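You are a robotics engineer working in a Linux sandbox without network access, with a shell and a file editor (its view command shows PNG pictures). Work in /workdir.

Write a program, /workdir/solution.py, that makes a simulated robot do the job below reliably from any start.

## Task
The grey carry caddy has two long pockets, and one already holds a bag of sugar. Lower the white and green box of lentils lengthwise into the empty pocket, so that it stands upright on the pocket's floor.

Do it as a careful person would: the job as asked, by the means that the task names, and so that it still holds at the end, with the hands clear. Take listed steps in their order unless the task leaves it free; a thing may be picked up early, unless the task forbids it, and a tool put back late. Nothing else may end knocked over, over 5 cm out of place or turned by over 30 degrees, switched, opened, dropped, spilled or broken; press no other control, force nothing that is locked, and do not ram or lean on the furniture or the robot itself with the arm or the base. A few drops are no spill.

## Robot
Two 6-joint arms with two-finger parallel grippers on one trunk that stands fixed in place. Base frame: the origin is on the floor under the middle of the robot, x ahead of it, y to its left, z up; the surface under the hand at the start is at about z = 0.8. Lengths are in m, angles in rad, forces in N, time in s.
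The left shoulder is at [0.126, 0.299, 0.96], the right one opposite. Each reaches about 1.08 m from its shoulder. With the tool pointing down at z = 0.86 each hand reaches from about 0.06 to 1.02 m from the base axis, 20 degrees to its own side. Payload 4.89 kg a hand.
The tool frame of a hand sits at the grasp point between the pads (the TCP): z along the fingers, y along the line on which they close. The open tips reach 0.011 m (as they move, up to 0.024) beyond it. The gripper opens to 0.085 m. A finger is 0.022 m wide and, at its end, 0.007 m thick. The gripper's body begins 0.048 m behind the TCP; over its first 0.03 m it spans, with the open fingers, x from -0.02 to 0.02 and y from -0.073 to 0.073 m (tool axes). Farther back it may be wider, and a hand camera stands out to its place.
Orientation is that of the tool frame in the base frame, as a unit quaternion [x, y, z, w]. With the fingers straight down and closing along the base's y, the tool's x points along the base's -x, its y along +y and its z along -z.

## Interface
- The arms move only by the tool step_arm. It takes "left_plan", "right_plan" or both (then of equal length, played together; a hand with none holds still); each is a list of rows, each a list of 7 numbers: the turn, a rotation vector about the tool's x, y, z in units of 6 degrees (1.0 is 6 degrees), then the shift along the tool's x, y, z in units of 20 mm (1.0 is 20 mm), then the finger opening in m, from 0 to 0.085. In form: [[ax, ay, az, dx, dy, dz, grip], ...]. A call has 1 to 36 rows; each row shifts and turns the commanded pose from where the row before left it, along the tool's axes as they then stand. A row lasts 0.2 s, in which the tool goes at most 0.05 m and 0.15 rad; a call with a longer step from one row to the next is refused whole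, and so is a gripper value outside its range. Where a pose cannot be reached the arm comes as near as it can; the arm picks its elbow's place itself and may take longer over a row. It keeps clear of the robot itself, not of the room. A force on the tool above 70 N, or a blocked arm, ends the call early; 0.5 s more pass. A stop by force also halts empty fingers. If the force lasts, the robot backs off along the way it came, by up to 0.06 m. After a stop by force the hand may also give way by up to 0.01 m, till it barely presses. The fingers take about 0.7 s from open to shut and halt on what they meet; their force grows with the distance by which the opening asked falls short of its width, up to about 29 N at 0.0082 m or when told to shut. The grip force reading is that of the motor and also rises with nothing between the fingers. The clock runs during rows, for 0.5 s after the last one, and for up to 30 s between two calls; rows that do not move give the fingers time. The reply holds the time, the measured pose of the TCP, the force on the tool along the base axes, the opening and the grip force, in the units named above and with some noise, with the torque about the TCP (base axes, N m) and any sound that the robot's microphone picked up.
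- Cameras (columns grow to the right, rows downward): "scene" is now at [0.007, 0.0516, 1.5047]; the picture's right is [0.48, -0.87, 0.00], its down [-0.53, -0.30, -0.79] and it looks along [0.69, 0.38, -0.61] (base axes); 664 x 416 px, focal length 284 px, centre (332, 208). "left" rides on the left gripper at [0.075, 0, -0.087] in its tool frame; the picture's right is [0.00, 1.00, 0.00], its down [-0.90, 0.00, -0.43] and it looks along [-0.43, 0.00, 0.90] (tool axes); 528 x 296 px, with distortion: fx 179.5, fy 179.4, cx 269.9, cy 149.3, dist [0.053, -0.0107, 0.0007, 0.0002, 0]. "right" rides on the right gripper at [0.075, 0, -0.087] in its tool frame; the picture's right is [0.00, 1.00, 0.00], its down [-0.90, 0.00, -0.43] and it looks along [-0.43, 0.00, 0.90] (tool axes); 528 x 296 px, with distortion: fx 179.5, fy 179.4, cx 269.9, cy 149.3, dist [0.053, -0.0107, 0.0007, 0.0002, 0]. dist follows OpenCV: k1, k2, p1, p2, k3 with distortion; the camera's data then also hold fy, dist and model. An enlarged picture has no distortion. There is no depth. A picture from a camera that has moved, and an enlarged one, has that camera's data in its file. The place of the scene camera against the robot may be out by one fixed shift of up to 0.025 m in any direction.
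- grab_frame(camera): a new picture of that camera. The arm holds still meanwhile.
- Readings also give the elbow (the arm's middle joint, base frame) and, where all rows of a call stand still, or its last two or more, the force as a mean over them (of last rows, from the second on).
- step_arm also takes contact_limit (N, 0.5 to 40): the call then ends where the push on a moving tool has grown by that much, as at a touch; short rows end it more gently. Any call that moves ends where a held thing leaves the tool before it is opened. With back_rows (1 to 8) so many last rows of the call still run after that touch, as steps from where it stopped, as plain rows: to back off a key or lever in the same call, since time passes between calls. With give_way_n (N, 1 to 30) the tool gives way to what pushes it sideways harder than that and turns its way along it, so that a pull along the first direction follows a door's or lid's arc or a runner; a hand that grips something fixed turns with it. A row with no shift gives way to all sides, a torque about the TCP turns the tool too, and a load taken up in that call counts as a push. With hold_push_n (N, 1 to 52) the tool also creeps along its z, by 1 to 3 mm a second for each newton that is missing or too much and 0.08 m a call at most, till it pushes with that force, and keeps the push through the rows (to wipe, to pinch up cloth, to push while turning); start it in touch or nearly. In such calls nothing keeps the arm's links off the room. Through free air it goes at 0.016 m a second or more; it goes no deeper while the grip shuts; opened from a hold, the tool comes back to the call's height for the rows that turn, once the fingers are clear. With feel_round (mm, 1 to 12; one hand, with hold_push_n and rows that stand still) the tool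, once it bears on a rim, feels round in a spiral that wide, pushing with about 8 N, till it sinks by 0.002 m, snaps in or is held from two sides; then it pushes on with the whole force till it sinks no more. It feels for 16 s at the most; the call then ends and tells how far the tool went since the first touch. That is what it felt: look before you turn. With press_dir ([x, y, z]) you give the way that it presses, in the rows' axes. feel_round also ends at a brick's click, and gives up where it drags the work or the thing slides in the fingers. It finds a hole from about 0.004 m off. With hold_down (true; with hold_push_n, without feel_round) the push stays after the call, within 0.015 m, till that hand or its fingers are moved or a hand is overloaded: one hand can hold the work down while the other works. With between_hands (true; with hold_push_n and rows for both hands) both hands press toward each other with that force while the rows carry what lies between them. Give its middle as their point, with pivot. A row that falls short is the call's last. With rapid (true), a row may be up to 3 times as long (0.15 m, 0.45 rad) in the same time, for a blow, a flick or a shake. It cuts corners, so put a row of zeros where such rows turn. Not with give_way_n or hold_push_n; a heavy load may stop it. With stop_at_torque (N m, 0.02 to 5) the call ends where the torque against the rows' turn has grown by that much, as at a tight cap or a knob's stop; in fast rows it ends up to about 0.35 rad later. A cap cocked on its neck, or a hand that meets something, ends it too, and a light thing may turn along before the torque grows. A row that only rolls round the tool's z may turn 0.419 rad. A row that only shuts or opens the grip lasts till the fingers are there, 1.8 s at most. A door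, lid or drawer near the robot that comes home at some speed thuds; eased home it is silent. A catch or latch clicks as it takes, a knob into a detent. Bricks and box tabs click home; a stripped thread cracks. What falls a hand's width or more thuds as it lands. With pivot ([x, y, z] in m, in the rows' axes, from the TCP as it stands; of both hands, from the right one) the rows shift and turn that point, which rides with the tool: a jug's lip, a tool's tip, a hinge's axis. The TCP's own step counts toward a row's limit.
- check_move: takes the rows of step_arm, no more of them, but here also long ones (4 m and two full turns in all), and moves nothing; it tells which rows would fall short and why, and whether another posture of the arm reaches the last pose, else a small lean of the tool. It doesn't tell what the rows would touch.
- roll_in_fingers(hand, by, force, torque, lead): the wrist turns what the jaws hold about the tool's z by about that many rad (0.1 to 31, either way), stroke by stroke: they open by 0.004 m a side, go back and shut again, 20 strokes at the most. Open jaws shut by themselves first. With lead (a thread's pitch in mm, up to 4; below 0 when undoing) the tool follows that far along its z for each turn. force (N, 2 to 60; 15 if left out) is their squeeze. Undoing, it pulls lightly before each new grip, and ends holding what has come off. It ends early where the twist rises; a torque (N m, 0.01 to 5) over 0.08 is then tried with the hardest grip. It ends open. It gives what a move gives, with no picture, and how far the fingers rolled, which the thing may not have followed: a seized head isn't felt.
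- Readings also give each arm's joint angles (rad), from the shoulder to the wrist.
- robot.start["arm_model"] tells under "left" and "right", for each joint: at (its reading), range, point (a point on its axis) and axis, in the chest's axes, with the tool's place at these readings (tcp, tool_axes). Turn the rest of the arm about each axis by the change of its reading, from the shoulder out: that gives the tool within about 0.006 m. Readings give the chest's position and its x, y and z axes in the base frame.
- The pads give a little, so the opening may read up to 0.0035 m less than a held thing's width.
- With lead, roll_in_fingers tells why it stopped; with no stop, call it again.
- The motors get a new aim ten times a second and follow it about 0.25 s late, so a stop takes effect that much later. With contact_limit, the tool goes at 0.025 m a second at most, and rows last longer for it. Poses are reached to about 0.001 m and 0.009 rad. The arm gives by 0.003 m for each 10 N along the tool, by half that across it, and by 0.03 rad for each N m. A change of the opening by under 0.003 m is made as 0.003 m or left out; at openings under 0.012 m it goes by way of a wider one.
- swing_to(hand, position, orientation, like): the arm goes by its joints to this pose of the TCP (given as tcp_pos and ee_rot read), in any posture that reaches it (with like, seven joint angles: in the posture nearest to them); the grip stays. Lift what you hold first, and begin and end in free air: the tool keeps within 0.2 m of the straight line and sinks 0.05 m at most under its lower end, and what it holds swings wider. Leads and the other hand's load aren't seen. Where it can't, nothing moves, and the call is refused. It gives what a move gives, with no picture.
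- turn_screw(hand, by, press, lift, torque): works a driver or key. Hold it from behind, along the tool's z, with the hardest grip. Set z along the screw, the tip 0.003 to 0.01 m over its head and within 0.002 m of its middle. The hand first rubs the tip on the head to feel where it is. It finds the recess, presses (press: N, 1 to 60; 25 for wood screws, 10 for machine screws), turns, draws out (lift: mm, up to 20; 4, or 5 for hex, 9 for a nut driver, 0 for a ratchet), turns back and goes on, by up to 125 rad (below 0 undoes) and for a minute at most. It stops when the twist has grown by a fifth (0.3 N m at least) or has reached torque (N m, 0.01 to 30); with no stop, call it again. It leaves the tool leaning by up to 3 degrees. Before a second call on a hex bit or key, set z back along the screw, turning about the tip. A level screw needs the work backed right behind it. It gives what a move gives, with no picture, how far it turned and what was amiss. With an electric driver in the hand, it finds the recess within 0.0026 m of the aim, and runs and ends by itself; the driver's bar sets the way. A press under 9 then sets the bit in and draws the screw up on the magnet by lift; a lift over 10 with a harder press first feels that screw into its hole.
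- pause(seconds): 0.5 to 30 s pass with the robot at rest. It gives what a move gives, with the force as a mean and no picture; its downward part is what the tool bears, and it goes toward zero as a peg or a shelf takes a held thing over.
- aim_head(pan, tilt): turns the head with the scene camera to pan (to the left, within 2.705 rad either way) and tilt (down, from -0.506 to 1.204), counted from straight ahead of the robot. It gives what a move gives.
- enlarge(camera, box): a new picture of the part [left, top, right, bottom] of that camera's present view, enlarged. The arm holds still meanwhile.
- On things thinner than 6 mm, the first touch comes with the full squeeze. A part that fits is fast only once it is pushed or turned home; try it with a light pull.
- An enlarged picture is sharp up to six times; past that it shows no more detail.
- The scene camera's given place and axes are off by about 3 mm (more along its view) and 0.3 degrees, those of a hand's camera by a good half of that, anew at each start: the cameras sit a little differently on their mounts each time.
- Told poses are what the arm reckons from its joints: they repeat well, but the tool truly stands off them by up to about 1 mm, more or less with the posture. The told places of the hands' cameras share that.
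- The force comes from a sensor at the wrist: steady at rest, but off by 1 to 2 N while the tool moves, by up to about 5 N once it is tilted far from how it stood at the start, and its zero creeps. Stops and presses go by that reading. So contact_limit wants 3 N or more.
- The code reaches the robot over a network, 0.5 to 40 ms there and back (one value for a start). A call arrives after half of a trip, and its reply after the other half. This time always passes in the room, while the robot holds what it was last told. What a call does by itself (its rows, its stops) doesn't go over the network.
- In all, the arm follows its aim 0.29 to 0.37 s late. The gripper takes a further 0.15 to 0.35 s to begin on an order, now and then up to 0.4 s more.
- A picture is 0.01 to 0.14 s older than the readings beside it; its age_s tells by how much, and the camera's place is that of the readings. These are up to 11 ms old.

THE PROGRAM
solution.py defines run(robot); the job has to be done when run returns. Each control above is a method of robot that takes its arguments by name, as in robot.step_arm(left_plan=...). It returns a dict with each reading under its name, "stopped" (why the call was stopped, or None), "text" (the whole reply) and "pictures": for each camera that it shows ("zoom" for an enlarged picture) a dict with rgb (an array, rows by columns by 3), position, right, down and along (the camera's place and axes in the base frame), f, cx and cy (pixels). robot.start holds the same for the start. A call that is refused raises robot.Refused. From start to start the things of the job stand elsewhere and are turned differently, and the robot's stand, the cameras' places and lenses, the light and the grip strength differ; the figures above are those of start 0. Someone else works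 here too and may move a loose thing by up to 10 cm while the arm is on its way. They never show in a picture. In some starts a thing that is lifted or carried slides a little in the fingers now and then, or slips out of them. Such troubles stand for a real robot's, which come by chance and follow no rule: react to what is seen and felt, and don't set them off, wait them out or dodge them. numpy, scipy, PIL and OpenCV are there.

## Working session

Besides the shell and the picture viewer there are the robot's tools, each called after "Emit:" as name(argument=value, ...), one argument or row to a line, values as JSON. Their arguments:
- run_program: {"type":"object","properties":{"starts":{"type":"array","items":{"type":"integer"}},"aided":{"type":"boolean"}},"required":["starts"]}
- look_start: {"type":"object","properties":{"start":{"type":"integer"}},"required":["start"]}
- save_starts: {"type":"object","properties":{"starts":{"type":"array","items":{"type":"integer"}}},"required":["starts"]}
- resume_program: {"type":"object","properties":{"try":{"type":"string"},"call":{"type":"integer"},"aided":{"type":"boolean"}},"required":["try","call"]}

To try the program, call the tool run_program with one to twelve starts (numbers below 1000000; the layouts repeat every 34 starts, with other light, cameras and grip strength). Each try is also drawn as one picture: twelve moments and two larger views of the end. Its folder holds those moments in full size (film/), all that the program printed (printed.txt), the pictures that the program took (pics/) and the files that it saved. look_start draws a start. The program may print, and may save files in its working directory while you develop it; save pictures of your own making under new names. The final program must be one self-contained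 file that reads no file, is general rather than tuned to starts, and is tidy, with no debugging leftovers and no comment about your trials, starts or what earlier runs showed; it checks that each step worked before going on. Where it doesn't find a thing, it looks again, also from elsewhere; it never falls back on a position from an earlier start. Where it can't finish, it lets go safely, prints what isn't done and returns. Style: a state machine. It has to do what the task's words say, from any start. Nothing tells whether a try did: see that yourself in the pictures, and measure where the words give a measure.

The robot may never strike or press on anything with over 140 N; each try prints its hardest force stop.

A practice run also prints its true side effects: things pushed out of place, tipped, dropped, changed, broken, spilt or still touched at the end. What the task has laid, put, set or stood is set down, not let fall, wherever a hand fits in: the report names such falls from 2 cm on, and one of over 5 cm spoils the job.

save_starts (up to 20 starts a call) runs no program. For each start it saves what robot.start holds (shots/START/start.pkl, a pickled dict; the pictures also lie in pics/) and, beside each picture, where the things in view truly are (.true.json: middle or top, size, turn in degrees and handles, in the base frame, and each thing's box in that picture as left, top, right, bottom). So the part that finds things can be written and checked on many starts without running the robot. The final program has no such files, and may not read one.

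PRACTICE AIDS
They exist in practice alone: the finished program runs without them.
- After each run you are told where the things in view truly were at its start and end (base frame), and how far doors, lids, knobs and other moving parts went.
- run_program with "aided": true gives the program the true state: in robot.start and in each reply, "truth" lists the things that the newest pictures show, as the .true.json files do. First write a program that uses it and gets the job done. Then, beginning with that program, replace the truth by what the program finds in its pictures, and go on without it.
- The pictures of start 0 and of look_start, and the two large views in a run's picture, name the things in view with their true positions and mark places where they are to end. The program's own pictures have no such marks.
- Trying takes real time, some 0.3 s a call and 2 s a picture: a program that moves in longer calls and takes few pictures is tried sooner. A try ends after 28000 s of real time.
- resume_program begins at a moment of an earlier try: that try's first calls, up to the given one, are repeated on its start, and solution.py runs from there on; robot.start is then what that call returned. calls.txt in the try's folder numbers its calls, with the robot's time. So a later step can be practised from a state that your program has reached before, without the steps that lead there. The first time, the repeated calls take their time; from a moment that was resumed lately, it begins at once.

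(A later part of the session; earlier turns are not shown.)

```bash
cd /workdir; cat dev/p4_plan.py
```

```text
# ---------------------------------------------------------------- planning

LEANS = np.radians([50, 55, 45, 40, 30, 60])
CARRY_Z = RIM_Z + 0.04
WAIT_X = 0.27
FORK, FORK_DEPTH, FLAP_SLOPE = 0.052, 0.011, 0.12

# A plan takes the box to the pocket, or only turns, tips or drags it to make that possible.
# box: its pose, with x the way the hand leans. hold: the tool's pose on it. look: where the
# hand views it from. rest: where it may be left on the table. caddy: with x away from the hand.
PLACE, TURN, TIP, DRAG = range(4)
Plan = namedtuple("Plan", "task arm box hold look rest caddy", defaults=[None])


def corner_hold(lean):
    """The tool on an upper corner of the box, as deep as the knuckles allow."""
    inward = (GRIP_DEPTH - (BOX_TOP - GRIP_Z) * np.cos(lean)) / np.sin(lean)
    return leaning(Pose(np.zeros(3), np.eye(3)), MOUTH_X - inward, GRIP_Z, lean)


def spot_in(caddy, empty):
    return moved(caddy, -SPOT_X, np.sign(caddy.R[:, 1] @ empty) * SPOT_Y, FLOOR_Z)


def way_in(caddy, empty):
    """The box's poses: before the pocket, turned aside so that the camera sees past it; over it; in it."""
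    spot = spot_in(caddy, empty)
    over = shifted(spot, UP * (CARRY_Z - FLOOR_Z))
    return [moved(over, SPOT_X - WAIT_X, yaw=0.5 * np.sign(caddy.R[:, 1] @ empty)), over, spot]


def caddy_look(caddy):
    return leaning(caddy, 0.29, 0.42, 0.58)


def from_caddy(caddy, points):
    """The distances of points from the caddy's body and from its handle."""
    local = np.abs(placed(invert(caddy), points))
    return [np.linalg.norm(np.maximum(local - size, 0), axis=-1)
            for size in ((RIM_X, RIM_Y, RIM_Z), (0.14, HANDLE_Y, HANDLE_Z))]


def clears_caddy(caddy, tool):
    centres = [CAMERA, (0, 0.045, 0), (0, -0.045, 0), (0, 0.04, -0.06), (0, -0.04, -0.06), (0, 0, -0.16)]
    radii = (0.045, 0.025, 0.025, 0.045, 0.045, 0.07)
    return np.all(np.minimum(*from_caddy(caddy, placed(tool, centres))) > radii)


def carrying_height(caddy, box):
    """High enough for the rim, and for the handle too if the way to the caddy passes it."""
    way = [pose.p for pose in between(box, moved(caddy, -WAIT_X), np.linspace(0, 1, 20))]
    return CARRY_Z if from_caddy(caddy, way)[1].min() > 0.07 else HANDLE_Z + 0.04


def look_before(arm, footprint, grasp, caddy):
    """A pose from which the hand sees the box and can go on to a grasp, or None."""
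    ready = moved(grasp, z=-0.1)
    if not (clears_caddy(caddy, grasp) and clears_caddy(caddy, ready) and arm.can_follow([ready, grasp])):
        return None
    facing = Pose(footprint.p, turn(UP, yaw_of(-grasp.R[:, 0])))
    looks = [leaning(facing, back, 0.34, lean) for back, lean in ((0.073, 0.3), (0, 0), (0.16, 0.6), (-0.04, 0))]
    return next((look for look in looks if arm.can_follow([look, ready])), None)


def plans_to_place(arms, footprint, caddy, empty):
    """Every way to take the standing box straight to the pocket, each with its cost."""
    for arm, end, lean in product(arms, (caddy, reversed_end(caddy)), LEANS):
        hold = corner_hold(lean)
        route = [compose(pose, hold) for pose in way_in(end, empty)]
        if not arm.can_follow(route):
            continue
        for box in (footprint, reversed_end(footprint)):
            grasp = compose(box, hold)
            look = look_before(arm, footprint, grasp, caddy)
            lifted = shifted(grasp, UP * carrying_height(end, box))
            if look and arm.can_follow([grasp, lifted, route[0]]):
                cost = len(arm.way(lifted, route[0], spare=0.1)) / 10 + 4 * abs(lean - LEANS[0])
                yield cost, Plan(PLACE, arm, box, hold, look, box, end)


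def plans_to_turn(arms, footprint, stance, caddy, empty):
    """Ways to stand the box in its place, turned so that it can then go to the pocket."""
    standing = stance is UPRIGHT
    ends = [footprint, reversed_end(footprint)] if standing else [compose(footprint, stance.rest)]
    for yaw in (0, 0.6, -0.6, 1.2, -1.2)[standing:]:
        turned = moved(footprint, yaw=yaw)
        if not all(any(plans_to_place(arms, moved(turned, yaw=off), caddy, empty)) for off in (-0.1, 0.1)):
            continue
        for arm, box, lean in product(arms, ends, np.radians([30, 40, 50, 60, 70, 80])):
            hold = corner_hold(lean)
            rest = Pose(footprint.p, turn(UP, yaw + yaw_of(box.R[:, 1]) - np.pi / 2))
            grasp, down = compose(box, hold), compose(rest, hold)
            look = look_before(arm, footprint, grasp, caddy)
            route = [grasp, at_height(grasp, down.p[2] + 0.05), shifted(down, UP * 0.05), down, moved(down, z=-0.08)]
            if look and clears_caddy(caddy, down) and arm.can_follow(route):
                yield abs(yaw) + 2 * abs(lean - 0.7), Plan(TURN, arm, box, hold, look, rest)


def fork_hold(slant, roll, aside):
    """The tool with one finger in the mouth and one outside the upper face, its middle aside from the lip."""
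    axes = turn([1, 0, 0], -slant) * [-roll, roll, -1]
    return Pose(np.array([0, MOUTH_Y, BOX_TOP]) + axes @ [0, roll * aside, FORK_DEPTH], axes)


def tipped(box, angle):
    """The lying box with its mouth raised, turned about the edge of its foot."""
    edge, spin = np.array([0, -BOX_Y, 0]), turn([1, 0, 0], -angle)
    return compose(box, Pose(edge - spin @ edge, spin))


def way_up(box, hold, rest):
    """Tool poses that raise the lying box: hooked on the lower finger, then pinched by its wall.

    Pinched, it hangs just clear of the table and ends upright over its place of rest.
    """
    slant, roll = np.arcsin(-hold.R[1, 2]), np.sign(hold.R[1, 1])
    hooked = [compose(tipped(box, angle), fork_hold(slant - angle, roll, FORK / 2))
              for angle in np.linspace(0, slant, 12)]
    pinched = [shifted(compose(pose, fork_hold(-FLAP_SLOPE, roll, 0)), UP * 0.015)
               for pose in between(tipped(box, slant + FLAP_SLOPE), rest, np.linspace(0, 1, 12))]
    return hooked, pinched


def crowding(table, footprint):
    """The cost of raising a lying box here: things before its mouth, and lack of table behind its foot."""
    before = block(np.arange(-0.32, -0.11, 0.02), np.linspace(-0.1, 0.1, 11), [0])
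    behind = block(np.arange(0.11, 0.16, 0.01), np.linspace(-0.07, 0.07, 8), [0])
    return 20 * (table.shares(placed(footprint, before))[1] + 1 - table.shares(placed(footprint, behind))[0])


def plans_to_tip(arms, footprint, caddy, table):
    """Ways to raise a box that lies on a broad face, where it is too wide for the fingers."""
    box, rest = compose(footprint, ON_ITS_BACK.rest), moved(footprint, yaw=-np.pi / 2)
    for arm, roll, slant in product(arms, (-1, 1), np.radians([40, 45, 35, 30, 50])):
        hold = fork_hold(slant, roll, FORK / 2 - 0.006)
        hooked, pinched = way_up(box, hold, rest)
        look = look_before(arm, footprint, hooked[0], caddy)
        route = hooked[::11] + pinched[::11] + [moved(pinched[-1], z=-0.07)]
        if look and all(clears_caddy(caddy, pose) for pose in route) and arm.can_follow(route):
            yield 4 * abs(slant - 0.7) + crowding(table, footprint), Plan(TIP, arm, box, hold, look, rest)


def plans_to_drag(arms, footprint, caddy, table):
    """Ways to draw a lying box over bare table to the best place for raising it."""
    area = block(np.linspace(-0.095, 0.095, 11), np.linspace(-0.065, 0.065, 8), [0])
    goals = []
    for shift in block(np.linspace(-0.3, 0.3, 21), np.linspace(-0.3, 0.3, 21), [0]):
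        swept = np.vstack([area + share * shift for share in (0.25, 0.5, 0.75, 1)])
        if np.linalg.norm(shift) > 0.05 and table.shares(placed(footprint, swept))[0] > 0.98:
            goal = moved(footprint, *shift)
            cramped = 1 - table.shares(placed(goal, area * (1.6, 2.2, 1)))[0]
            goals.append((1.5 + 3 * np.linalg.norm(shift) + 10 * cramped + crowding(table, goal), goal))
    for cost, goal in sorted(goals, key=lambda rated: rated[0]):
        if all(any(plans_to_tip(arms, moved(goal, yaw=off), caddy, table)) for off in (-0.15, 0.15)):
            break
    else:
        return
    box = compose(footprint, ON_ITS_BACK.rest)
    for arm, yaw in product(arms, np.arange(4) * np.pi / 2):
        start, end = (leaning(moved(place, yaw=yaw), 0, 2 * BOX_Y + 0.025, 0) for place in (footprint, goal))
        look = look_before(arm, footprint, start, caddy)
        if look and clears_caddy(caddy, end) and arm.can_follow([start, end]):
            yield cost, Plan(DRAG, arm, box, compose(invert(box), start), look, goal)
```

```bash
cd /workdir; cat dev/p5_job.py
```

```text
# ----------------------------------------------------------------- the job

# Where the hands survey the table from: ahead, aside and their lean.
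LOOKOUTS = ((0.47, 0.33, 0.15), (0.40, 0.22, 0.1), (0.50, 0.20, 0.35), (0.42, 0.48, 0.25))
# How much sooner than reckoned a box that hangs askew in the fingers may meet the floor.
EARLY_TOUCH = 0.022
MOST_SETBACKS, MOST_STEPS = 24, 300


class Job:
    """The state machine. Each state does one step, checks it and returns the next state."""

    def __init__(self, robot):
        readings = dict(robot.start)
        self.arms = [Arm(robot, name, readings) for name in ("left", "right")]
        self.table = self.caddy = self.empty = self.footprint = self.stance = None
        self.plan = self.sight = self.hold = self.label = None
        self.surveys = self.setbacks = 0
        self.confirmed = False
        self.blocked = []

    @property
    def arm(self):
        return self.plan.arm

    @property
    def held_box(self):
        return compose(self.arm.pose, invert(self.hold))

    # Looking and planning.

    def survey(self):
        """Find caddy and box from above. Until the box is confirmed, each survey looks from elsewhere."""
        if self.surveys == 2 * len(LOOKOUTS):
            return self.give_up
        ahead, aside, lean = LOOKOUTS[self.surveys % len(LOOKOUTS)]
        self.surveys += 1
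        for arm in sorted(self.arms, key=lambda arm: arm.side * arm.pose.p[1]):
            arm.travel(leaning(TABLE_FRAME, -ahead, 0.55, lean, arm.side * aside))
        views = [arm.view() for arm in self.arms]
        known = self.caddy is not None
        if not known:
            caddy = search(CADDY, UPRIGHT, views, (0.3, -0.9), (1.2, 1.0))
            if caddy.score < 0.36:
                raise Trouble("the caddy is not seen")
            self.caddy = caddy.pose
        box, self.stance = max(((search(BOX, stance, views, (0.22, -0.8), (1.05, 0.9)), stance)
                                for stance in (UPRIGHT, ON_ITS_BACK, ON_ITS_SIDE)), key=lambda found: found[0].score)
        on_table = box.score > 0.42 and from_caddy(self.caddy, box.pose.p)[0] > 0
        self.footprint = box.pose if on_table else None
        self.table = TableMap(views, box.pose)
        return self.choose if known else self.inspect

    def inspect(self):
        """Confirm the caddy from close by, and tell the empty pocket from the one with the sugar."""
        view = self.look_into_caddy()
        if self.empty is None:
            self.empty = empty_side(view, self.caddy)
        if self.empty is None:
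            self.lose_caddy("its pockets cannot be told apart")
        return self.choose

    def choose(self):
        """Pick arm and grasp: straight to the pocket if that can be done, else stand or turn the box first."""
        if self.caddy is None:
            return self.survey
        if self.footprint is None:
            return self.verify
        scene = (self.caddy, self.empty)
        plans = []
        if self.stance is UPRIGHT:
            plans = list(plans_to_place(self.arms, self.footprint, *scene))
        if self.stance is ON_ITS_BACK:
            plans = [rated for planner in (plans_to_tip, plans_to_drag)
                     for rated in planner(self.arms, self.footprint, self.caddy, self.table)]
        else:
            plans = plans or list(plans_to_turn(self.arms, self.footprint, self.stance, *scene))
        if not plans:
            raise Trouble("no arm can take the box to the pocket")
        self.plan = min(plans, key=lambda rated: rated[0] + 3 * self.times_blocked(rated[1]))[1]
        self.confirmed = False
        return self.aim

    def aim(self):
        """Measure the box from close above."""
        self.make_room(self.arm)
        self.arm.travel(self.plan.look)
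        self.sight = self.arm.view()
        fit = search_near(BOX, self.stance, [self.sight], self.footprint)
        if fit.score < 0.3:
            raise Trouble("the box is no longer where it was")
        self.surveys = 0
        before, self.footprint = self.footprint, fit.pose
        slack = 1 if self.stance is UPRIGHT else 2.5
        if distance(before, fit.pose) > 0.015 * slack or angle_between(before, fit.pose) > 0.12 * slack:
            return self.choose
        change = compose(fit.pose, invert(before))
        self.plan = self.plan._replace(box=compose(change, self.plan.box), rest=compose(change, self.plan.rest))
        return self.approach

    # Taking the box.

    def approach(self):
        """Bring the open fingers round the box, after a last look that it is still there."""
        self.arm.move(moved(compose(self.plan.box, self.plan.hold), z=-0.1))
        view = self.arm.view()
        if not self.confirmed and not still_at(self.stance, view, self.footprint):
            self.confirmed = True
            return self.aim
        self.plan = self.plan._replace(box=as_it_rests([self.sight, view], self.plan.box))
        grasp = compose(self.plan.box, self.plan.hold)
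        if distance(self.arm.pose, moved(grasp, z=-0.1)) > 0.003:
            self.arm.move(moved(grasp, z=-0.1))
        if self.plan.task == TIP:
            self.arm.set_grip(FORK)
        if self.arm.try_move(grasp, step=0.02, contact_limit=6):
            self.arm.move(moved(grasp, z=-0.1))
            raise NoWay("the hand met something on its way to the box")
        return {TIP: self.tip_up, DRAG: self.drag}.get(self.plan.task, self.grasp)

    def grasp(self):
        """Close on the box. A reading that is too wide means the knuckles have its corner."""
        for _ in range(3):
            self.hold = compose(invert(self.plan.box), self.arm.pose)
            self.arm.set_grip(SHUT)
            if abs(self.arm.opening - HELD_WIDTH) < 0.002:
                self.label = Label(self.arm.view(), self.arm.pose, self.hold)
                return self.lift
            too_wide = self.arm.opening > HELD_WIDTH
            self.arm.set_grip(OPEN)
            if not too_wide:
                break
            self.arm.move(moved(self.arm.pose, z=-0.005))
        self.arm.move(moved(self.arm.pose, z=-0.09))
        raise Trouble("the fingers did not close on the box's faces")

    def lift(self):
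        if self.plan.task == TURN:
            self.arm.move(at_height(self.arm.pose, compose(self.plan.rest, self.hold).p[2] + 0.05), step=0.02)
            self.check_hold(self.arm.view())
            return self.set_down
        self.arm.move(shifted(self.arm.pose, UP * carrying_height(self.plan.caddy, self.plan.box)), step=0.02)
        self.check_hold(self.arm.view())
        return self.carry

    # Putting it into the pocket.

    def carry(self):
        """Take the box to the caddy's end and measure the caddy anew from there."""
        caddy = self.plan.caddy
        waiting = compose(way_in(caddy, self.empty)[0], self.hold)
        self.arm.move(at_height(waiting, max(waiting.p[2], self.arm.pose.p[2])), step=0.03, twist=0.1)
        view = self.arm.view()
        self.check_hold(view)
        view.cover(placed(self.held_box, block((-0.06, 0.06), (-0.027, 0.027), (0, 0.175))))
        fit = search_near(CADDY, UPRIGHT, [view], caddy)
        in_place = distance(caddy, fit.pose) < 0.015 and angle_between(caddy, fit.pose) < 0.1
        if fit.score < (0.25 if in_place else 0.32):
            self.lose_caddy()
        self.caddy, self.plan = fit.pose, self.plan._replace(caddy=fit.pose)
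        return self.lower if in_place else self.carry

    def lower(self):
        """Bring the box over the pocket and lower it until it bears on the floor."""
        _, over, spot = way_in(self.plan.caddy, self.empty)
        if not self.arm.can_follow([compose(over, self.hold), compose(spot, self.hold)], spare=0.0):
            raise NoWay("the pocket is out of reach with this grasp")
        self.arm.move(compose(over, self.hold), step=0.02)
        self.hold = self.present_hold(self.arm.view()) or self.hold
        height = self.touch_down(spot)
        if height < EARLY_TOUCH or height - self.further_slide() < EARLY_TOUCH:
            self.let_go()
            return self.verify
        self.note("the box met something above the pocket's floor")
        self.leave_caddy()
        return self.carry

    def verify(self):
        """Look whether the box stands lengthwise in the pocket, with its top at the right height."""
        view = self.look_into_caddy()
        pocket = moved(self.caddy, y=np.sign(self.caddy.R[:, 1] @ self.empty) * SPOT_Y)
        fit = search_near(BOX_OVER_RIM, UPRIGHT, [view], pocket, height=TABLE + FLOOR_Z)
        along, across, _ = placed(invert(pocket), fit.pose.p)
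        if fit.score < 0.28 or abs(along) > 0.115 or abs(across) > 0.04 or angle_between(fit.pose, pocket) > 0.5:
            raise Trouble("the box is not seen standing in the pocket")
        print("The box of lentils stands in the pocket.")
        return None

    # Detours.

    def set_down(self):
        """Stand the held box on the table and let go, to take it anew."""
        self.leave_caddy()
        down = compose(self.plan.rest, self.hold)
        self.arm.move(at_height(down, max(self.arm.pose.p[2], down.p[2])), step=0.02, twist=0.1)
        self.touch_down(self.plan.rest)
        self.let_go()
        self.footprint, self.stance = self.plan.rest, UPRIGHT
        return self.choose

    def set_down_here(self):
        """Lower the held box onto whatever is under it, and let go."""
        self.touch_down(at_height(self.held_box, TABLE))
        self.let_go()

    def tip_up(self):
        """Raise the lying box by the wall of its mouth and stand it on its foot."""
        hooked, pinched = way_up(self.plan.box, self.plan.hold, self.plan.rest)
        stopped = self.arm.follow(hooked)
        if not stopped:
            self.arm.set_grip(SHUT)
            stopped = self.arm.follow(pinched)
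        if not stopped:
            self.arm.follow(between(pinched[-1], shifted(pinched[-1], -UP * 0.03), (0.3, 0.7, 1)), contact_limit=4)
        self.arm.set_grip(max(self.arm.grip, 0.022))
        self.arm.move(moved(self.arm.pose, z=-0.07), step=0.01)
        if stopped:
            raise Trouble(stopped)
        return self.clear_hands

    def drag(self):
        """Press the fingertips on the lying box and draw it along the table."""
        if not self.arm.try_move(moved(self.arm.pose, z=0.03), step=0.01, contact_limit=4):
            raise Trouble("the fingers did not find the box")
        start = self.arm.pose
        end = shifted(start, self.plan.rest.p - self.footprint.p)
        stopped = self.arm.follow([start] * 5 + between(start, end, np.linspace(0, 1, 25)), hold_push_n=20)
        self.arm.try_move(moved(self.arm.pose, z=-0.04), step=0.02)
        if stopped:
            raise NoWay(stopped)
        return self.clear_hands

    def recover(self, trouble):
        """Decide how to go on after a setback. A grasp that led nowhere is avoided from now on."""
        self.note(trouble)
        if self.plan and isinstance(trouble, NoWay):
            self.blocked.append(self.plan)
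        return self.set_down if self.is_holding() else self.clear_hands

    def clear_hands(self):
        for arm in self.arms:
            arm.rise()
            if arm.grip != OPEN:
                arm.set_grip(OPEN)
        return self.survey

    # Parts of several states.

    def note(self, trouble):
        self.setbacks += 1
        print(f"Setback: {trouble}.")

    def is_holding(self):
        """Whether the fingers, given time to finish closing, still have the box between them."""
        if self.plan is None or self.arm.grip != SHUT:
            return False
        self.arm.call("pause", seconds=0.6)
        return self.arm.opening > 0.02

    def lose_caddy(self, why="it is not where it was"):
        self.caddy = None
        raise Trouble(f"the caddy must be sought again, as {why}")

    def times_blocked(self, plan):
        return sum((other.task, other.arm) == (plan.task, plan.arm) and distance(other.box, plan.box) < 0.03
                   and angle_between(other.box, plan.box) < 0.3 for other in self.blocked)

    def make_room(self, working):
        for arm in self.arms:
            aside = leaning(moved(TABLE_FRAME, 0.24, arm.side * 0.76, yaw=arm.side * 0.8), 0, 0.66, 0.1)
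            if arm is not working and distance(arm.pose, aside) > 0.02:
                arm.travel(aside)

    def look_into_caddy(self):
        """View the caddy from one end, with the hand that best reaches its pockets, and measure it."""
        def reach(option):
            arm, end = option
            return sum(arm.joints(compose(spot_in(end, side * end.R[:, 1]), corner_hold(lean)), 0.1) is not None
                       for side in (-1, 1) for lean in LEANS) + 20 * (self.plan is not None and arm is self.arm)

        for _ in range(3):
            options = [(arm, end) for arm in self.arms for end in (self.caddy, reversed_end(self.caddy))
                       if arm.joints(caddy_look(end), 0.05) is not None]
            if not options:
                break
            arm, end = max(options, key=reach)
            self.make_room(arm)
            arm.travel(caddy_look(end))
            view = arm.view()
            fit = search_near(CADDY, UPRIGHT, [view], end)
            if fit.score < 0.36:
                break
            self.caddy = fit.pose
            if distance(fit.pose, end) < 0.03:
                return view
        self.lose_caddy()

    def present_hold(self, view):
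        """The tool's pose on the held box, or None if the box has slid beyond measuring."""
        return self.label.follow(view, self.arm.pose) if self.arm.opening > HELD_WIDTH - 0.002 else None

    def check_hold(self, view):
        """Allow for a little sliding in the fingers; refuse to go on after more."""
        hold = self.present_hold(view)
        if hold is None:
            raise Trouble("the box has slid out of its grasp")
        self.hold = hold
        if distance(hold, self.label.hold) > 0.016 or angle_between(hold, self.label.hold) > 0.22:
            raise Trouble("the box has slid too far in the fingers")

    def further_slide(self):
        """How far the box may have slid down since its hold was last measured."""
        hold = self.present_hold(self.arm.view())
        return LONGEST_SLIDE if hold is None else hold.p[2] - self.hold.p[2]

    def touch_down(self, place):
        """Lower the box onto a place until it bears. Returns how much higher than expected that was."""
        down = compose(place, self.hold)
        self.arm.move(at_height(down, self.arm.pose.p[2]), step=0.02)
        height = np.inf
        while self.arm.try_move(shifted(down, -UP * 0.012), step=0.02, contact_limit=4):
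            if not self.is_holding():
                raise Trouble("the box slipped from the fingers")
            before, height = height, self.arm.pose.p[2] - down.p[2]
            if height < 0.004 or before - height < 0.003:
                return height
        return self.arm.pose.p[2] - down.p[2]

    def let_go(self):
        self.arm.set_grip(HELD_WIDTH + 0.013)
        self.arm.move(moved(self.arm.pose, z=-0.08), step=0.02)
        self.arm.set_grip(OPEN)

    def leave_caddy(self):
        """Take the held box out from the caddy, high enough even if it hangs by its flaps."""
        box = self.held_box
        if self.plan.task == PLACE and from_caddy(self.plan.caddy, at_height(box, TABLE).p)[0] < 0.03:
            for pose in (box, moved(box, -WAIT_X - placed(invert(self.plan.caddy), box.p)[0])):
                self.arm.move(compose(at_height(pose, TABLE + CARRY_Z + LONGEST_SLIDE), self.hold), step=0.02)

    def give_up(self):
        """Put down what is held, and clear the hands."""
        print("Not done: the box of lentils is not standing in the caddy's empty pocket.")
        for holding, step in ((True, self.set_down), (True, self.set_down_here), (False, self.clear_hands)):
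            try:
                if self.is_holding() == holding:
                    step()
            except Trouble as trouble:
                print(f"Could not clear up: {trouble}.")


def run(robot):
    job = Job(robot)
    state = job.survey
    for _ in range(MOST_STEPS):
        try:
            state = state()
        except Trouble as trouble:
            state = partial(job.recover, trouble)
        if state is None:
            return
        if job.setbacks > MOST_SETBACKS:
            break
    job.give_up()
```

```bash
cd /workdir; cat dev/p3_vision.py
```

```text
# ------------------------------------------------------------------ vision

WHITE, GREEN, DARK, GREY, WOOD = range(5)
BINS = 8
EDGE_FLOOR = (0.45, 0.33, 0.22)

Fit = namedtuple("Fit", "pose score")


def ramp(value, zero, one):
    return np.clip((value - zero) / (one - zero), 0, 1)


def sample(maps, layer, u, v):
    """Bilinear look-up in a stack of maps."""
    _, height, width = maps.shape
    u, v = np.clip(u, 0, width - 1.001), np.clip(v, 0, height - 1.001)
    col, row = u.astype(np.int32), v.astype(np.int32)
    a, b = u - col, v - row
    flat, at = maps.ravel(), (layer * height + row) * width + col
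    return ((flat[at] * (1 - a) + flat[at + 1] * a) * (1 - b)
            + (flat[at + width] * (1 - a) + flat[at + width + 1] * a) * b)


def block(xs, ys, zs):
    return np.array([[x, y, z] for x in xs for y in ys for z in zs])


def gripper_parts(opening):
    """Convex pieces that cover the gripper, in the tool's axes."""
    parts = [block((-0.038, 0.038), (-0.04, 0.04), (-0.075, -0.06))]
    for side in (-1, 1):
        inner = side * opening / 2
        tip = 0.025 - 1.8 * opening ** 2
        parts.append(block((-0.012, 0.012), (inner - side * 0.001, inner + side * 0.012), (tip - 0.04, tip)))
        parts.append(np.vstack([
            block((-0.02, 0.02), (inner - side * 0.002, inner + side * 0.032), [tip - 0.044]),
            block((-0.014, 0.014), [inner + side * 0.012], [tip - 0.028]),
            block((-0.02, 0.02), (side * 0.005, side * 0.07), [-0.08])]))
    return parts


class View:
    """A picture made ready for fitting: maps of colours and of oriented edges."""

    def __init__(self, picture, hidden=()):
        self.origin = np.array(picture["position"], float)
        self.axes = np.array([picture["right"], picture["down"], picture["along"]], float)
        self.f, self.cx, self.cy = picture["f"], picture["cx"] - 0.5, picture["cy"] - 0.5
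        rgb = np.asarray(picture["rgb"], np.float32)
        seen = np.ones(rgb.shape[:2], np.float32)
        if "dist" in picture:
            lens = np.array([[self.f, 0, self.cx], [0, picture["fy"], self.cy], [0, 0, 1]])
            plain = np.array([[self.f, 0, self.cx], [0, self.f, self.cy], [0, 0, 1]])
            maps = cv2.initUndistortRectifyMap(lens, np.array(picture["dist"], float), None, plain,
                                               seen.shape[::-1], cv2.CV_32FC1)
            rgb = cv2.remap(rgb, *maps, cv2.INTER_LINEAR, borderMode=cv2.BORDER_REPLICATE)
            seen = cv2.remap(seen, *maps, cv2.INTER_NEAREST)
        for part in hidden:
            cv2.fillConvexPoly(seen, self.hull(part), 0)
        self.seen = cv2.erode(seen, np.ones((5, 5)), borderValue=0)

        log = np.log(cv2.GaussianBlur(rgb, (0, 0), 0.8) + 8)
        self.light, red, self.yellow = log.mean(2), log[..., 0] - log[..., 1], log[..., 1] - log[..., 2]
        level = self.light - np.median(self.light[self.seen > 0])
        neutral = ramp(red, 0.36, 0.2) * ramp(red, -0.3, -0.15) * ramp(np.abs(self.yellow - 0.05), 0.32, 0.18)
        colours = [neutral * ramp(level, -0.2, 0.35),
                   ramp(red, -0.1, -0.3) * ramp(np.abs(self.yellow - 0.04), 0.36, 0.2),
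                   ramp(level, 0.3, -0.3) * ramp(red, 0.42, 0.28),
                   neutral * ramp(level, -1.1, -0.7) * ramp(level, 1.0, 0.7),
                   ramp(red, 0.15, 0.3) * ramp(self.yellow, 0.02, 0.15)]
        self.colours = np.array([(2 * c - 1) * self.seen for c in colours], np.float32)

        channels = np.dstack([self.light, 1.5 * red, self.yellow])
        gx, gy = (cv2.Sobel(channels, cv2.CV_32F, *order, scale=1 / 8) for order in ((1, 0), (0, 1)))
        across = np.array([np.linalg.norm(gx * np.cos(a) + gy * np.sin(a), axis=2)
                           for a in np.arange(BINS) * np.pi / BINS], np.float32)
        peak = cv2.dilate(across.max(0), np.ones((5, 5)))
        edges = np.maximum(across - np.roll(across, BINS // 2, 0), 0) / (peak + 0.03) * self.seen
        self.edges = []
        for size, floor in zip((5, 3, 1), EDGE_FLOOR):
            wide = [cv2.GaussianBlur(cv2.dilate(e, np.ones((size, size))), (0, 0), 0.3 + 0.3 * size) for e in edges]
            self.edges.append((np.array(wide) - floor) * self.seen)

    def project(self, points):
        local = (np.asarray(points) - self.origin) @ self.axes.T
        return local[..., :2] / np.maximum(local[..., 2:], 1e-3) * self.f + (self.cx, self.cy)

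    def hull(self, points):
        ahead = points[(points - self.origin) @ self.axes[2] > 0.005]
        return cv2.convexHull(self.project(ahead).round().astype(np.int32))

    def cover(self, points):
        """Let what lies behind a held thing agree mildly with any fit."""
        behind = cv2.fillConvexPoly(np.zeros(self.seen.shape, np.uint8), self.hull(points), 1) > 0
        self.colours[:, behind] = 0.5
        for edges in self.edges:
            edges[:, behind] = 0.1

    def read(self, layer, points):
        """A map's values at the pixels on which points fall."""
        uv = self.project(points)
        return sample(layer[None], 0, uv[..., 0], uv[..., 1])


class Shape:
    """Sample points on a thing's edges and coloured faces, with the sides they are seen from."""

    def __init__(self, spacing):
        self.spacing, self.lines, self.spots = spacing, [], []

    def shares(self, a, b):
        count = max(1, round(np.linalg.norm(np.subtract(b, a)) / self.spacing))
        return (np.arange(count) + 0.5) / count

    def line(self, a, b, one=UP, other=UP, crease=1.0):
        """An edge between two faces. It counts by crease where both of them are seen."""
        a, run = np.array(a, float), np.subtract(b, a)
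        shares, length = self.shares(a, b), np.linalg.norm(run)
        self.lines += [(*a + s * run, *run / length, *one, *other, crease, length / len(shares)) for s in shares]

    def patch(self, corner, first, second, normal, colour, weight=1.0):
        """A parallelogram of one colour, given by a corner and its two neighbours."""
        corner = np.array(corner, float)
        u, v = first - corner, second - corner
        points = [corner + s * u + t * v for s in self.shares(corner, first) for t in self.shares(corner, second)]
        area = weight * np.linalg.norm(np.cross(u, v)) / len(points)
        self.spots += [(*point, *normal, colour, area) for point in points]

    def shell(self, rings):
        """The edges of an open-topped body, from its outlines at rising heights."""
        rings = np.array(rings, float)
        onward = np.roll(rings, -1, axis=1)
        walls = np.cross(onward[:-1] - rings[:-1], rings[1:] - rings[:-1])
        walls /= np.linalg.norm(walls, axis=2, keepdims=True)
        for k in range(rings.shape[1]):
            self.line(rings[0, k], onward[0, k], walls[0, k], -UP, 0.5)
            self.line(rings[-1, k], onward[-1, k], walls[-1, k], UP, 1.0)
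            for j in range(len(walls)):
                self.line(rings[j, k], rings[j + 1, k], walls[j, k], walls[j, k - 1], 0.0)
                if j:
                    self.line(rings[j, k], onward[j, k], walls[j, k], walls[j - 1, k], 0.0)

    def finish(self, above=-1.0):
        self.lines, self.spots = (np.array([row for row in rows if row[2] > above], np.float32)
                                  for rows in (self.lines, self.spots))
        return self

    def score(self, view, places, axes, level):
        """How well each of many poses agrees with a view; what is not seen counts nothing."""
        rotation = (view.axes @ axes).astype(np.float32)
        shift = ((places - view.origin) @ view.axes.T).astype(np.float32)[:, :, None]
        eye = np.einsum("kij,ki->kj", axes, view.origin - places).astype(np.float32)

        def image(points):
            local = rotation @ points.T + shift
            depth = np.maximum(local[:, 2], 0.01)
            return local[:, 0] / depth, local[:, 1] / depth, depth

        def facing(points, normals):
            return eye @ normals.T - (points * normals).sum(1)

        def pixel(x, y):
            return x * view.f + view.cx, y * view.f + view.cy

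        points, runs = self.lines[:, :3], self.lines[:, 3:6]
        x, y, depth = image(points)
        run = rotation @ runs.T
        dx, dy = run[:, 0] - x * run[:, 2], run[:, 1] - y * run[:, 2]
        bins = np.round(np.arctan2(dx, -dy) * (BINS / np.pi)).astype(np.int32) % BINS
        one, other = facing(points, self.lines[:, 6:9]) > 0, facing(points, self.lines[:, 9:12]) > 0
        weight = ((one ^ other) + (one & other) * self.lines[:, 12]) * self.lines[:, 13]
        weight *= np.hypot(dx, dy) / np.hypot(1, np.hypot(x, y))
        edges = (weight * sample(view.edges[level], bins, *pixel(x, y))).sum(1) / (weight.sum(1) + 1e-9)

        points = self.spots[:, :3]
        x, y, depth = image(points)
        weight = np.maximum(facing(points, self.spots[:, 3:6]), 0) * self.spots[:, 7]
        colours = weight * sample(view.colours, self.spots[:, 6].astype(np.int32), *pixel(x, y))
        return edges + 0.3 * colours.sum(1) / (weight.sum(1) + 1e-9)

    def scores(self, views, places, axes, level):
        return np.concatenate([
            sum(self.score(view, places[k:k + 2000], axes[k:k + 2000], level) for view in views)
            for k in range(0, len(places), 2000)])


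def outline(x, y, z, radius=0.0):
    """A level rectangle, counter-clockwise, with its corners rounded."""
    angles = np.linspace(0, np.pi / 2, 3) if radius else [0.0]
    return [(sx * (x - radius), sy * (y - radius), z) + radius * heading(a + k * np.pi / 2)
            for k, (sx, sy) in enumerate(((1, 1), (-1, 1), (-1, -1), (1, -1))) for a in angles]


def box_shape(spacing, above=-1.0):
    shape = Shape(spacing)
    shape.shell([outline(BOX_X, BOX_Y, 0), outline(BOX_X + 0.001, BOX_Y + 0.001, SHOULDER / 2),
                 outline(BOX_X, BOX_Y, SHOULDER), outline(MOUTH_X, MOUTH_Y, BOX_TOP)])
    for s in (-1, 1):
        y, x, front, side = -s * BOX_Y, s * BOX_X, (0, -s, 0), (s, 0, 0)
        shape.line((-x, y, 0.066), (-s * 0.014, y, 0.066), front, front)
        shape.patch((-s * 0.051, y, 0.006), (-s * 0.019, y, 0.006), (-s * 0.051, y, 0.06), front, GREEN, 3)
        shape.patch((-0.051, y, 0.072), (0.051, y, 0.072), (-0.051, y, 0.162), front, WHITE)
        shape.patch((x, -0.018, 0.02), (x, 0.018, 0.02), (x, -0.018, 0.162), side, WHITE)
    shape.patch((-0.046, -0.012, BOX_TOP), (0.046, -0.012, BOX_TOP), (-0.046, 0.012, BOX_TOP), UP, DARK)
    return shape.finish(above)


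def caddy_shape(spacing):
    shape = Shape(spacing)
    shape.shell([outline(FOOT_X, FOOT_Y, 0, 0.028), outline(RIM_X - 0.005, RIM_Y - 0.005, RIM_Z - 0.01, 0.034)])
    shape.lines = [line for line in shape.lines if line[2] < RIM_Z - 0.011]
    for inset in (0, 0.008):
        rim = outline(RIM_X - inset, RIM_Y - inset, RIM_Z, 0.032 - inset)
        for a, b in zip(rim, rim[1:] + rim[:1]):
            shape.line(a, b, crease=0.7 if inset else 1.0)
    for s in (-1, 1):
        y = s * HANDLE_Y
        ridge = [(-PLATE_X, y, PLATE_Z), (-HANDLE_X, y, HANDLE_Z), (HANDLE_X, y, HANDLE_Z), (PLATE_X, y, PLATE_Z)]
        for a, b in zip(ridge, ridge[1:]):
            shape.line(a, b, crease=0.6)
        shape.patch((s * 0.168, -0.1, 0.015), (s * 0.168, 0.1, 0.015), (s * 0.168, -0.1, 0.1), (s, 0, 0), GREY)
        shape.patch((-0.15, s * 0.118, 0.015), (0.15, s * 0.118, 0.015), (-0.15, s * 0.118, 0.1), (0, s, 0), GREY)
    shape.patch((-0.165, -0.115, RIM_Z), (0.165, -0.115, RIM_Z), (-0.165, 0.115, RIM_Z), UP, GREY)
    return shape.finish()


# A stance is a way to rest on a level surface: the thing's pose over the middle
# of its footprint, and the turn after which it looks the same again.
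Stance = namedtuple("Stance", "rest period")
Thing = namedtuple("Thing", "rough fine step twist")

UPRIGHT = Stance(Pose(np.zeros(3), np.eye(3)), np.pi)
ON_ITS_BACK = Stance(Pose(np.array([BOX_TOP / 2, 0, BOX_Y]),
                          np.array([[0, 0, -1.0], [-1, 0, 0], [0, 1, 0]])), 2 * np.pi)
ON_ITS_SIDE = Stance(Pose(np.array([BOX_TOP / 2, 0, BOX_X]),
                          np.array([[0, 0, -1.0], [0, -1, 0], [-1, 0, 0]])), 2 * np.pi)
BOX = Thing(box_shape(0.04), box_shape(0.01), 0.014, np.pi / 12)
BOX_OVER_RIM = Thing(box_shape(0.025, RIM_Z), box_shape(0.01, RIM_Z), 0.01, np.pi / 12)
CADDY = Thing(caddy_shape(0.07), caddy_shape(0.018), 0.018, np.pi / 24)


def resting(stance, plans, height):
    """Places and axes of a thing for rows of (x, y, yaw)."""
    spin = turn(UP, plans[:, 2])
    return np.column_stack([plans[:, :2], np.full(len(plans), height)]) + spin @ stance.rest.p, spin @ stance.rest.R


def climb(rate, start, steps, rounds):
    """Pattern search for the best rated vector near start."""
    best, steps = np.array(start, float), np.array(steps, float)
    around = np.array(np.meshgrid(*[(0, -1, 1)] * len(best))).reshape(len(best), -1).T
    for _ in range(rounds):
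        for _ in range(6):
            rated = rate(best + around * steps)
            best = best + around[rated.argmax()] * steps
            if rated.argmax() == 0:
                break
        steps /= 2
    return best, float(rated.max())


def refine(thing, stance, views, plan, height=TABLE, rough=True):
    """The best fit near (x, y, yaw). Its pose is the frame of the thing's footprint."""
    steps = np.array([thing.step, thing.step, thing.twist])
    for level, share, rounds in ((0, 0.5, 1), (1, 0.25, 1), (2, 0.12, 3))[0 if rough else 1:]:
        plan, score = climb(lambda plans: thing.fine.scores(views, *resting(stance, plans, height), level),
                            plan, steps * share, rounds)
    return Fit(Pose(np.array([*plan[:2], height]), turn(UP, plan[2])), score)


def search(thing, stance, views, low, high, height=TABLE, step=None, keep=6):
    """The best fit within a rectangle of the table, in any turn."""
    step = step or thing.step
    plans = block(np.arange(low[0], high[0], step), np.arange(low[1], high[1], step),
                  np.arange(0, stance.period - 1e-6, thing.twist))
    for shape, count in ((thing.rough, 1500), (thing.fine, 300)):
        plans = plans[np.argsort(-shape.scores(views, *resting(stance, plans, height), 0))[:count]]
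    fits = []
    while len(plans) and len(fits) < keep:
        fits.append(refine(thing, stance, views, plans[0], height))
        apart = np.linalg.norm(plans[:, :2] - plans[0, :2], axis=1) > 2.1 * step
        plans = plans[apart | (np.abs(wrap(plans[:, 2] - plans[0, 2], stance.period)) > 1.5 * thing.twist)]
    return max(fits, key=lambda fit: fit.score)


def search_near(thing, stance, views, pose, reach=0.12, height=TABLE):
    """The best fit near a pose, reckoned from the same end as that pose."""
    fit = search(thing, stance, views, pose.p - reach, pose.p + reach, height, 0.6 * thing.step)
    if stance.period < 2 * np.pi and fit.pose.R[:, 0] @ pose.R[:, 0] < 0:
        return Fit(reversed_end(fit.pose), fit.score)
    return fit


def still_at(stance, view, footprint):
    """Whether a view shows the box in its place rather than anywhere else nearby."""
    there = refine(BOX, stance, [view], [*footprint.p[:2], yaw_of(footprint.R[:, 0])], rough=False)
    best = search_near(BOX, stance, [view], footprint)
    return distance(there.pose, footprint) < 0.012 and there.score > max(0.1, best.score - 0.08)


def as_it_rests(views, box):
    """The box's pose, corrected if it rests on something other than the bare table."""
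    middle = UP * BOX_TOP / 2

    def poses(changes):
        axes = Rotation.from_rotvec(changes[:, 3:]).as_matrix() @ box.R
        return placed(box, middle) + changes[:, :3] - axes @ middle, axes

    def best(free):
        change, sizes = np.zeros(6), np.array([1, 1, free, 12 * free, 12 * free, 12])
        for level, step, rounds in ((0, 0.006, 1), (1, 0.003, 1), (2, 0.0015, 2)):
            change, score = climb(lambda changes: BOX.fine.scores(views, *poses(changes), level),
                                  change, step * sizes, rounds)
        places, axes = poses(change[None])
        return Fit(Pose(places[0], axes[0]), score)

    flat, propped = best(False), best(True)
    return propped.pose if propped.score > flat.score + 0.2 else box


def empty_side(view, caddy):
    """The direction from the handle to the empty pocket: the bag is yellower than the caddy."""
    inside = block(np.linspace(-0.12, 0.12, 25), np.linspace(0.035, 0.09, 8), [RIM_Z / 2])
    left, right = (np.median(view.read(view.yellow, placed(caddy, inside * [1, s, 1]))) for s in (1, -1))
    return np.sign(right - left) * caddy.R[:, 1] if abs(right - left) > 0.03 else None


class TableMap:
    """Where the table's wooden top is bare, and where things other than the box stand on it."""
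    CORNER, CELL, CELLS = np.array([0.0, -1.0, TABLE]), 0.01, (130, 200, 1)

    def __init__(self, views, footprint):
        cells = self.CORNER + self.CELL * np.indices(self.CELLS)[..., 0].transpose(1, 2, 0)
        wood = np.any([view.read(view.colours[WOOD], cells) > 0.5 for view in views], axis=0)
        under_box = (np.abs(placed(invert(footprint), cells)[..., :2]) < (0.11, 0.08)).all(axis=2)
        bare = cv2.morphologyEx(np.uint8(wood | under_box), cv2.MORPH_OPEN, np.ones((5, 5)))
        top = cv2.fillConvexPoly(np.zeros_like(bare), cv2.convexHull(cv2.findNonZero(bare)), 1)
        self.layers = np.array([bare, top > bare], float)

    def shares(self, points):
        """The shares of the points that lie on bare table and under things."""
        row, col, _ = ((points - self.CORNER) / self.CELL).T
        return [sample(self.layers, layer, col, row).mean() for layer in (0, 1)]


class Label:
    """The print on the held box's narrow side, which shows how the box has slid in the fingers.

    A slide is (along the box, up, pitch about the grasp point); a hold is the tool's pose on the box.
    """
    COLUMNS = 9
    POINTS = block([-BOX_X], np.linspace(-0.016, 0.016, COLUMNS), np.arange(0.004, 0.146, 0.0015))
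    BLURS = (2.5, 0.8)

    def __init__(self, view, tool, hold):
        self.hold = hold
        self.first = {blur: self.marks(view, tool, np.zeros((1, 3)), blur) for blur in self.BLURS}

    def poses(self, slides):
        spin = turn([0, 1, 0], slides[:, 2])
        return self.hold.p + slides[:, [0, 0, 1]] * [1, 0, 1] - spin @ self.hold.p, spin

    def marks(self, view, tool, slides, blur):
        """The print's light and dark bands for each slide, and where they are seen."""
        places, spin = self.poses(slides)
        points = placed(compose(tool, invert(self.hold)), self.POINTS @ spin.transpose(0, 2, 1) + places[:, None])
        points = points.reshape(len(slides), self.COLUMNS, -1, 3)
        light = view.read(cv2.GaussianBlur(view.light, (0, 0), blur), points)
        seen = uniform_filter1d(view.read(view.seen, points), 7) > 0.99
        return ((light - uniform_filter1d(light, 7)) * seen).reshape(len(slides), -1), seen.reshape(len(slides), -1)

    def agreement(self, view, tool, blur, slides):
        (now, seen), (then, was_seen) = self.marks(view, tool, slides, blur), self.first[blur]
        sizes = np.linalg.norm(now * was_seen, axis=1) * np.linalg.norm(then * seen, axis=1)
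        return now @ then[0] / (sizes + 1e-6) * np.sqrt((seen & was_seen).sum(1) / max(was_seen.sum(), 1))

    def follow(self, view, tool):
        """The present hold, or None if the print is not recognised."""
        rough, fine = (partial(self.agreement, view, tool, blur) for blur in self.BLURS)
        steps = np.array([0.004, 0.002, 0.04])
        slides = block(np.arange(-3, 6), np.arange(-15, 4), np.arange(-5, 6)) * steps
        slide, score = max((climb(fine, climb(rough, start, steps / 2, 2)[0], steps / 4, 2)
                            for start in slides[np.argsort(-rough(slides))[:3]]), key=lambda found: found[1])
        places, spin = self.poses(slide[None])
        return compose(invert(Pose(places[0], spin[0])), self.hold) if score > 0.6 else None
```

```bash
cd /workdir; cat dev/t20.py; cat dev/tail.py; cat dev/sum.py; cat dev/sub.py
```

```text
import sys,pickle,glob,time,os,re
exec(''.join(open(f'dev/{p}').read() for p in ('p1_head.py','p2_arm.py','p3_vision.py','p4_plan.py')))
def V(l):
    tcp=Pose(*l['tcp']);return View(l['pic'],[placed(tcp,p) for p in gripper_parts(l['opening'])])
st=pickle.load(open('shots/1/start.pkl','rb'))
arms=[Arm(None,n,st) for n in('left','right')]
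if not os.path.exists('dev/surv.pkl'):
    S={}
    for f in sorted(glob.glob('runs/0*/log.pkl'))[::-1]:
        n=int(f.split('start')[1].split('/')[0])%34
        if n in S or int(f[5:8])<13: continue
        L=[l for l in pickle.load(open(f,'rb')) if l.get('tag')=='survey'][:2]
        t=open(f.replace('log.pkl','notes.txt')).read()
        c=re.search(r'fit caddy U \(([-\d.]+),([-\d.]+),[-\d.]+,([-\d.]+)\)',t);b=re.search(r'fit box U \(([-\d.]+),([-\d.]+),[-\d.]+,([-\d.]+)\)',t)
        if len(L)==2 and c and b and n!=23: S[n]=(L,[float(x) for x in c.groups()],[float(x) for x in b.groups()])
    pickle.dump(S,open('dev/surv.pkl','wb'))
S=pickle.load(open('dev/surv.pkl','rb'));print(sorted(S))
ims=[]
for n in sorted(S):
    L,c,b=S[n];caddy,fp=(Pose(np.array([v[0],v[1],TABLE]),turn(UP,np.radians(v[2]))) for v in(c,b))
    empty=caddy.R[:,1]*np.sign(caddy.R[0,1])
    tm=TableMap([V(l) for l in L],fp)
    P=sorted(plans_to_place(arms,fp,caddy,empty),key=lambda x:x[0])
    im=np.dstack([tm.layers[0]*200,tm.layers[0]*200,tm.layers[0]*200+tm.layers[1]*200]).astype(np.uint8)
    im=cv2.resize(im,None,fx=2,fy=2,interpolation=0)
    items=[(fp,(255,0,0))]
    if P:
        plan=P[0][1];items=[(plan.box,(255,0,0)),(way_in(plan.caddy,empty)[0],(0,200,255))]
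        if 'safest_shift' in globals():
            t=time.time();s=safest_shift(plan,tm,empty);items.append((shifted(plan.box,s),(0,160,0)));print(n,round(np.linalg.norm(s),2),round(time.time()-t,1),end=' | ')
    for p,c in items:
        q=((placed(p,[(-.055,-.023,0),(.055,-.023,0),(.055,.023,0),(-.055,.023,0),(-.055,-.023,0),(-.055,0,0),(-.1,0,0)])-tm.CORNER)*200)[:,1::-1].astype(np.int32)
        cv2.polylines(im,[q],False,c,1)
    im=im[::-1,::-1];x0=40 if caddy.p[1]>.5 else 140
    im=im[60:220,x0:x0+200].copy();cv2.putText(im,str(n),(3,155),0,.5,(255,255,255));im[:,-1]=255;im[-1]=255;ims.append(im)
while len(ims)%7: ims.append(ims[0]*0)
cv2.imwrite('pics/a.png',np.vstack([np.hstack(ims[i:i+7]) for i in range(0,len(ims),7)]))

# ---- dev logging
import pickle, builtins, traceback, time
_f=open('notes.txt','w'); LOG=[]; _J=[None]; _tag=['']
def _n(*a): _f.write(' '.join(map(str,a))+'\n'); _f.flush()
def print(*a):
    _n('PRINT',*a)
    if not str(a[0]).startswith('Setback'): builtins.print(str(a[0])[:40])
def _p(p): return p and f"({p.p[0]:.4f},{p.p[1]:.4f},{p.p[2]:.4f},{np.degrees(yaw_of(p.R[:,1]))-90:.1f})"
def _wrapstate(name):
    f=getattr(Job,name)
    def g(self,*a):
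        _J[0]=self;_tag[0]=name;r=self.arms[0].readings
        _n('>>',name,r['clock'],self.plan and f"{self.arm.name} op {self.arm.opening}")
        out=f(self,*a)
        if name=='choose' and self.plan: _n('   plan',self.arm.name,'lean',round(np.degrees(np.arccos(-self.plan.hold.R[2,2]))),_p(self.plan.box),'rest',_p(self.plan.rest),'caddy',_p(self.plan.caddy))
        return out
    setattr(Job,name,g)
for _s in 'survey inspect choose aim approach grasp lift carry lower verify set_down clear_hands give_up leave_caddy let_go tip_up drag'.split():
    if hasattr(Job,_s): _wrapstate(_s)
_search=search
def search(thing,stance,*a,**k):
    f=_search(thing,stance,*a,**k)
    _n('   fit','caddy' if thing is CADDY else 'box' if thing is BOX else 'top','U' if stance is UPRIGHT else 'B' if stance is ON_ITS_BACK else 'S',_p(f.pose),round(f.score,2));return f
_follow=Label.follow
def _fo(self,view,tool):
    h=_follow(self,view,tool);_n('   slide',h and ((h.p-self.hold.p)*1000).round(1),h and round(np.degrees(angle_between(h,self.hold)),1));return h
Label.follow=_fo
_air=as_it_rests
def as_it_rests(v,b):
    r=_air(v,b)
    if r is not b: _n('   propped',((r.p-b.p)*1000).round(),round(np.degrees(angle_between(r,b))))
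    return r
_td=Job.touch_down
def _t(self,p):
    h=_td(self,p);_n('   touch',round(h*1000,1))
    return h
Job.touch_down=_t
_call=Arm.call
def _c(self,control,**k):
    r=_call(self,control,**k)
    if r.get('stopped'): _n('   stopped',r['stopped'][:150])
    if control=='grab_frame':
        LOG.append(dict(tag=_tag[0],cam=self.name,pic=dict(r['pictures'][self.name]),truth={t['name']:t for t in r.get('truth',[])},tcp=tuple(self.pose),opening=self.opening))
        for t in r.get('truth',[]):
            if t['name']=='lentils box': _n('   truth',t['centre'],t['yaw'],t['tilt'],t['foot_top_z'],'op',self.opening,'F',self.reading('force'),self.pose.p)
    return r
Arm.call=_c
_run=run
def run(robot):
    try: _run(robot)
    except Exception: _n(traceback.format_exc()); raise
    finally: pickle.dump(LOG,open('log.pkl','wb'))
import sys,glob,re
for d in sorted(glob.glob(f'runs/{sys.argv[1]}_*')):
    out=[];t=0;t0=0;st=''
    for l in open(d+'/notes.txt'):
        w=l.split()
        if not w: continue
        if w[0]=='>>':
            st=w[1];t=float(w[2])
            if st=='lift':t0=t;out.append('L')
            if st in('drag','tip_up','set_down','give_up'):out.append(st)
            if st=='aim':out.append('a')
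            if st=='survey':out.append('S')
        elif w[0]=='plan':out.append(f'{w[1][0]}{w[3]}'+('T' if w[-1]=='None' else ''))
        elif w[0]=='PRINT':
            m=re.search(r'row (\d+).*left the',l)
            out.append(f'[slip {st} r{m[1]}]' if m else 'OK' if 'stands in' in l else f'[{st}: {l[15:60].strip()}]')
        elif w[0]=='slide' and w[-1]!='None' and float(w[-1])>2: out.append(f's{w[-1]}')
        elif w[0]=='foot': out.append('f'+w[1])
        elif w[0]=='propped': out.append('PROP'+w[-1])
        elif w[0]=='touch': out.append('t'+w[1])
        elif w[0]=='fit' and w[1]=='top': out.append('v'+w[-1])
        elif w[0]=='fit' and st=='carry': out.append('c'+w[-1])
    print(d[5:],' '.join(out))
def sub(f,*pairs):
    s=open(f).read()
    for a,b in pairs:
        assert s.count(a)==1,(f,a,s.count(a))
        s=s.replace(a,b)
    open(f,'w').write(s)
```

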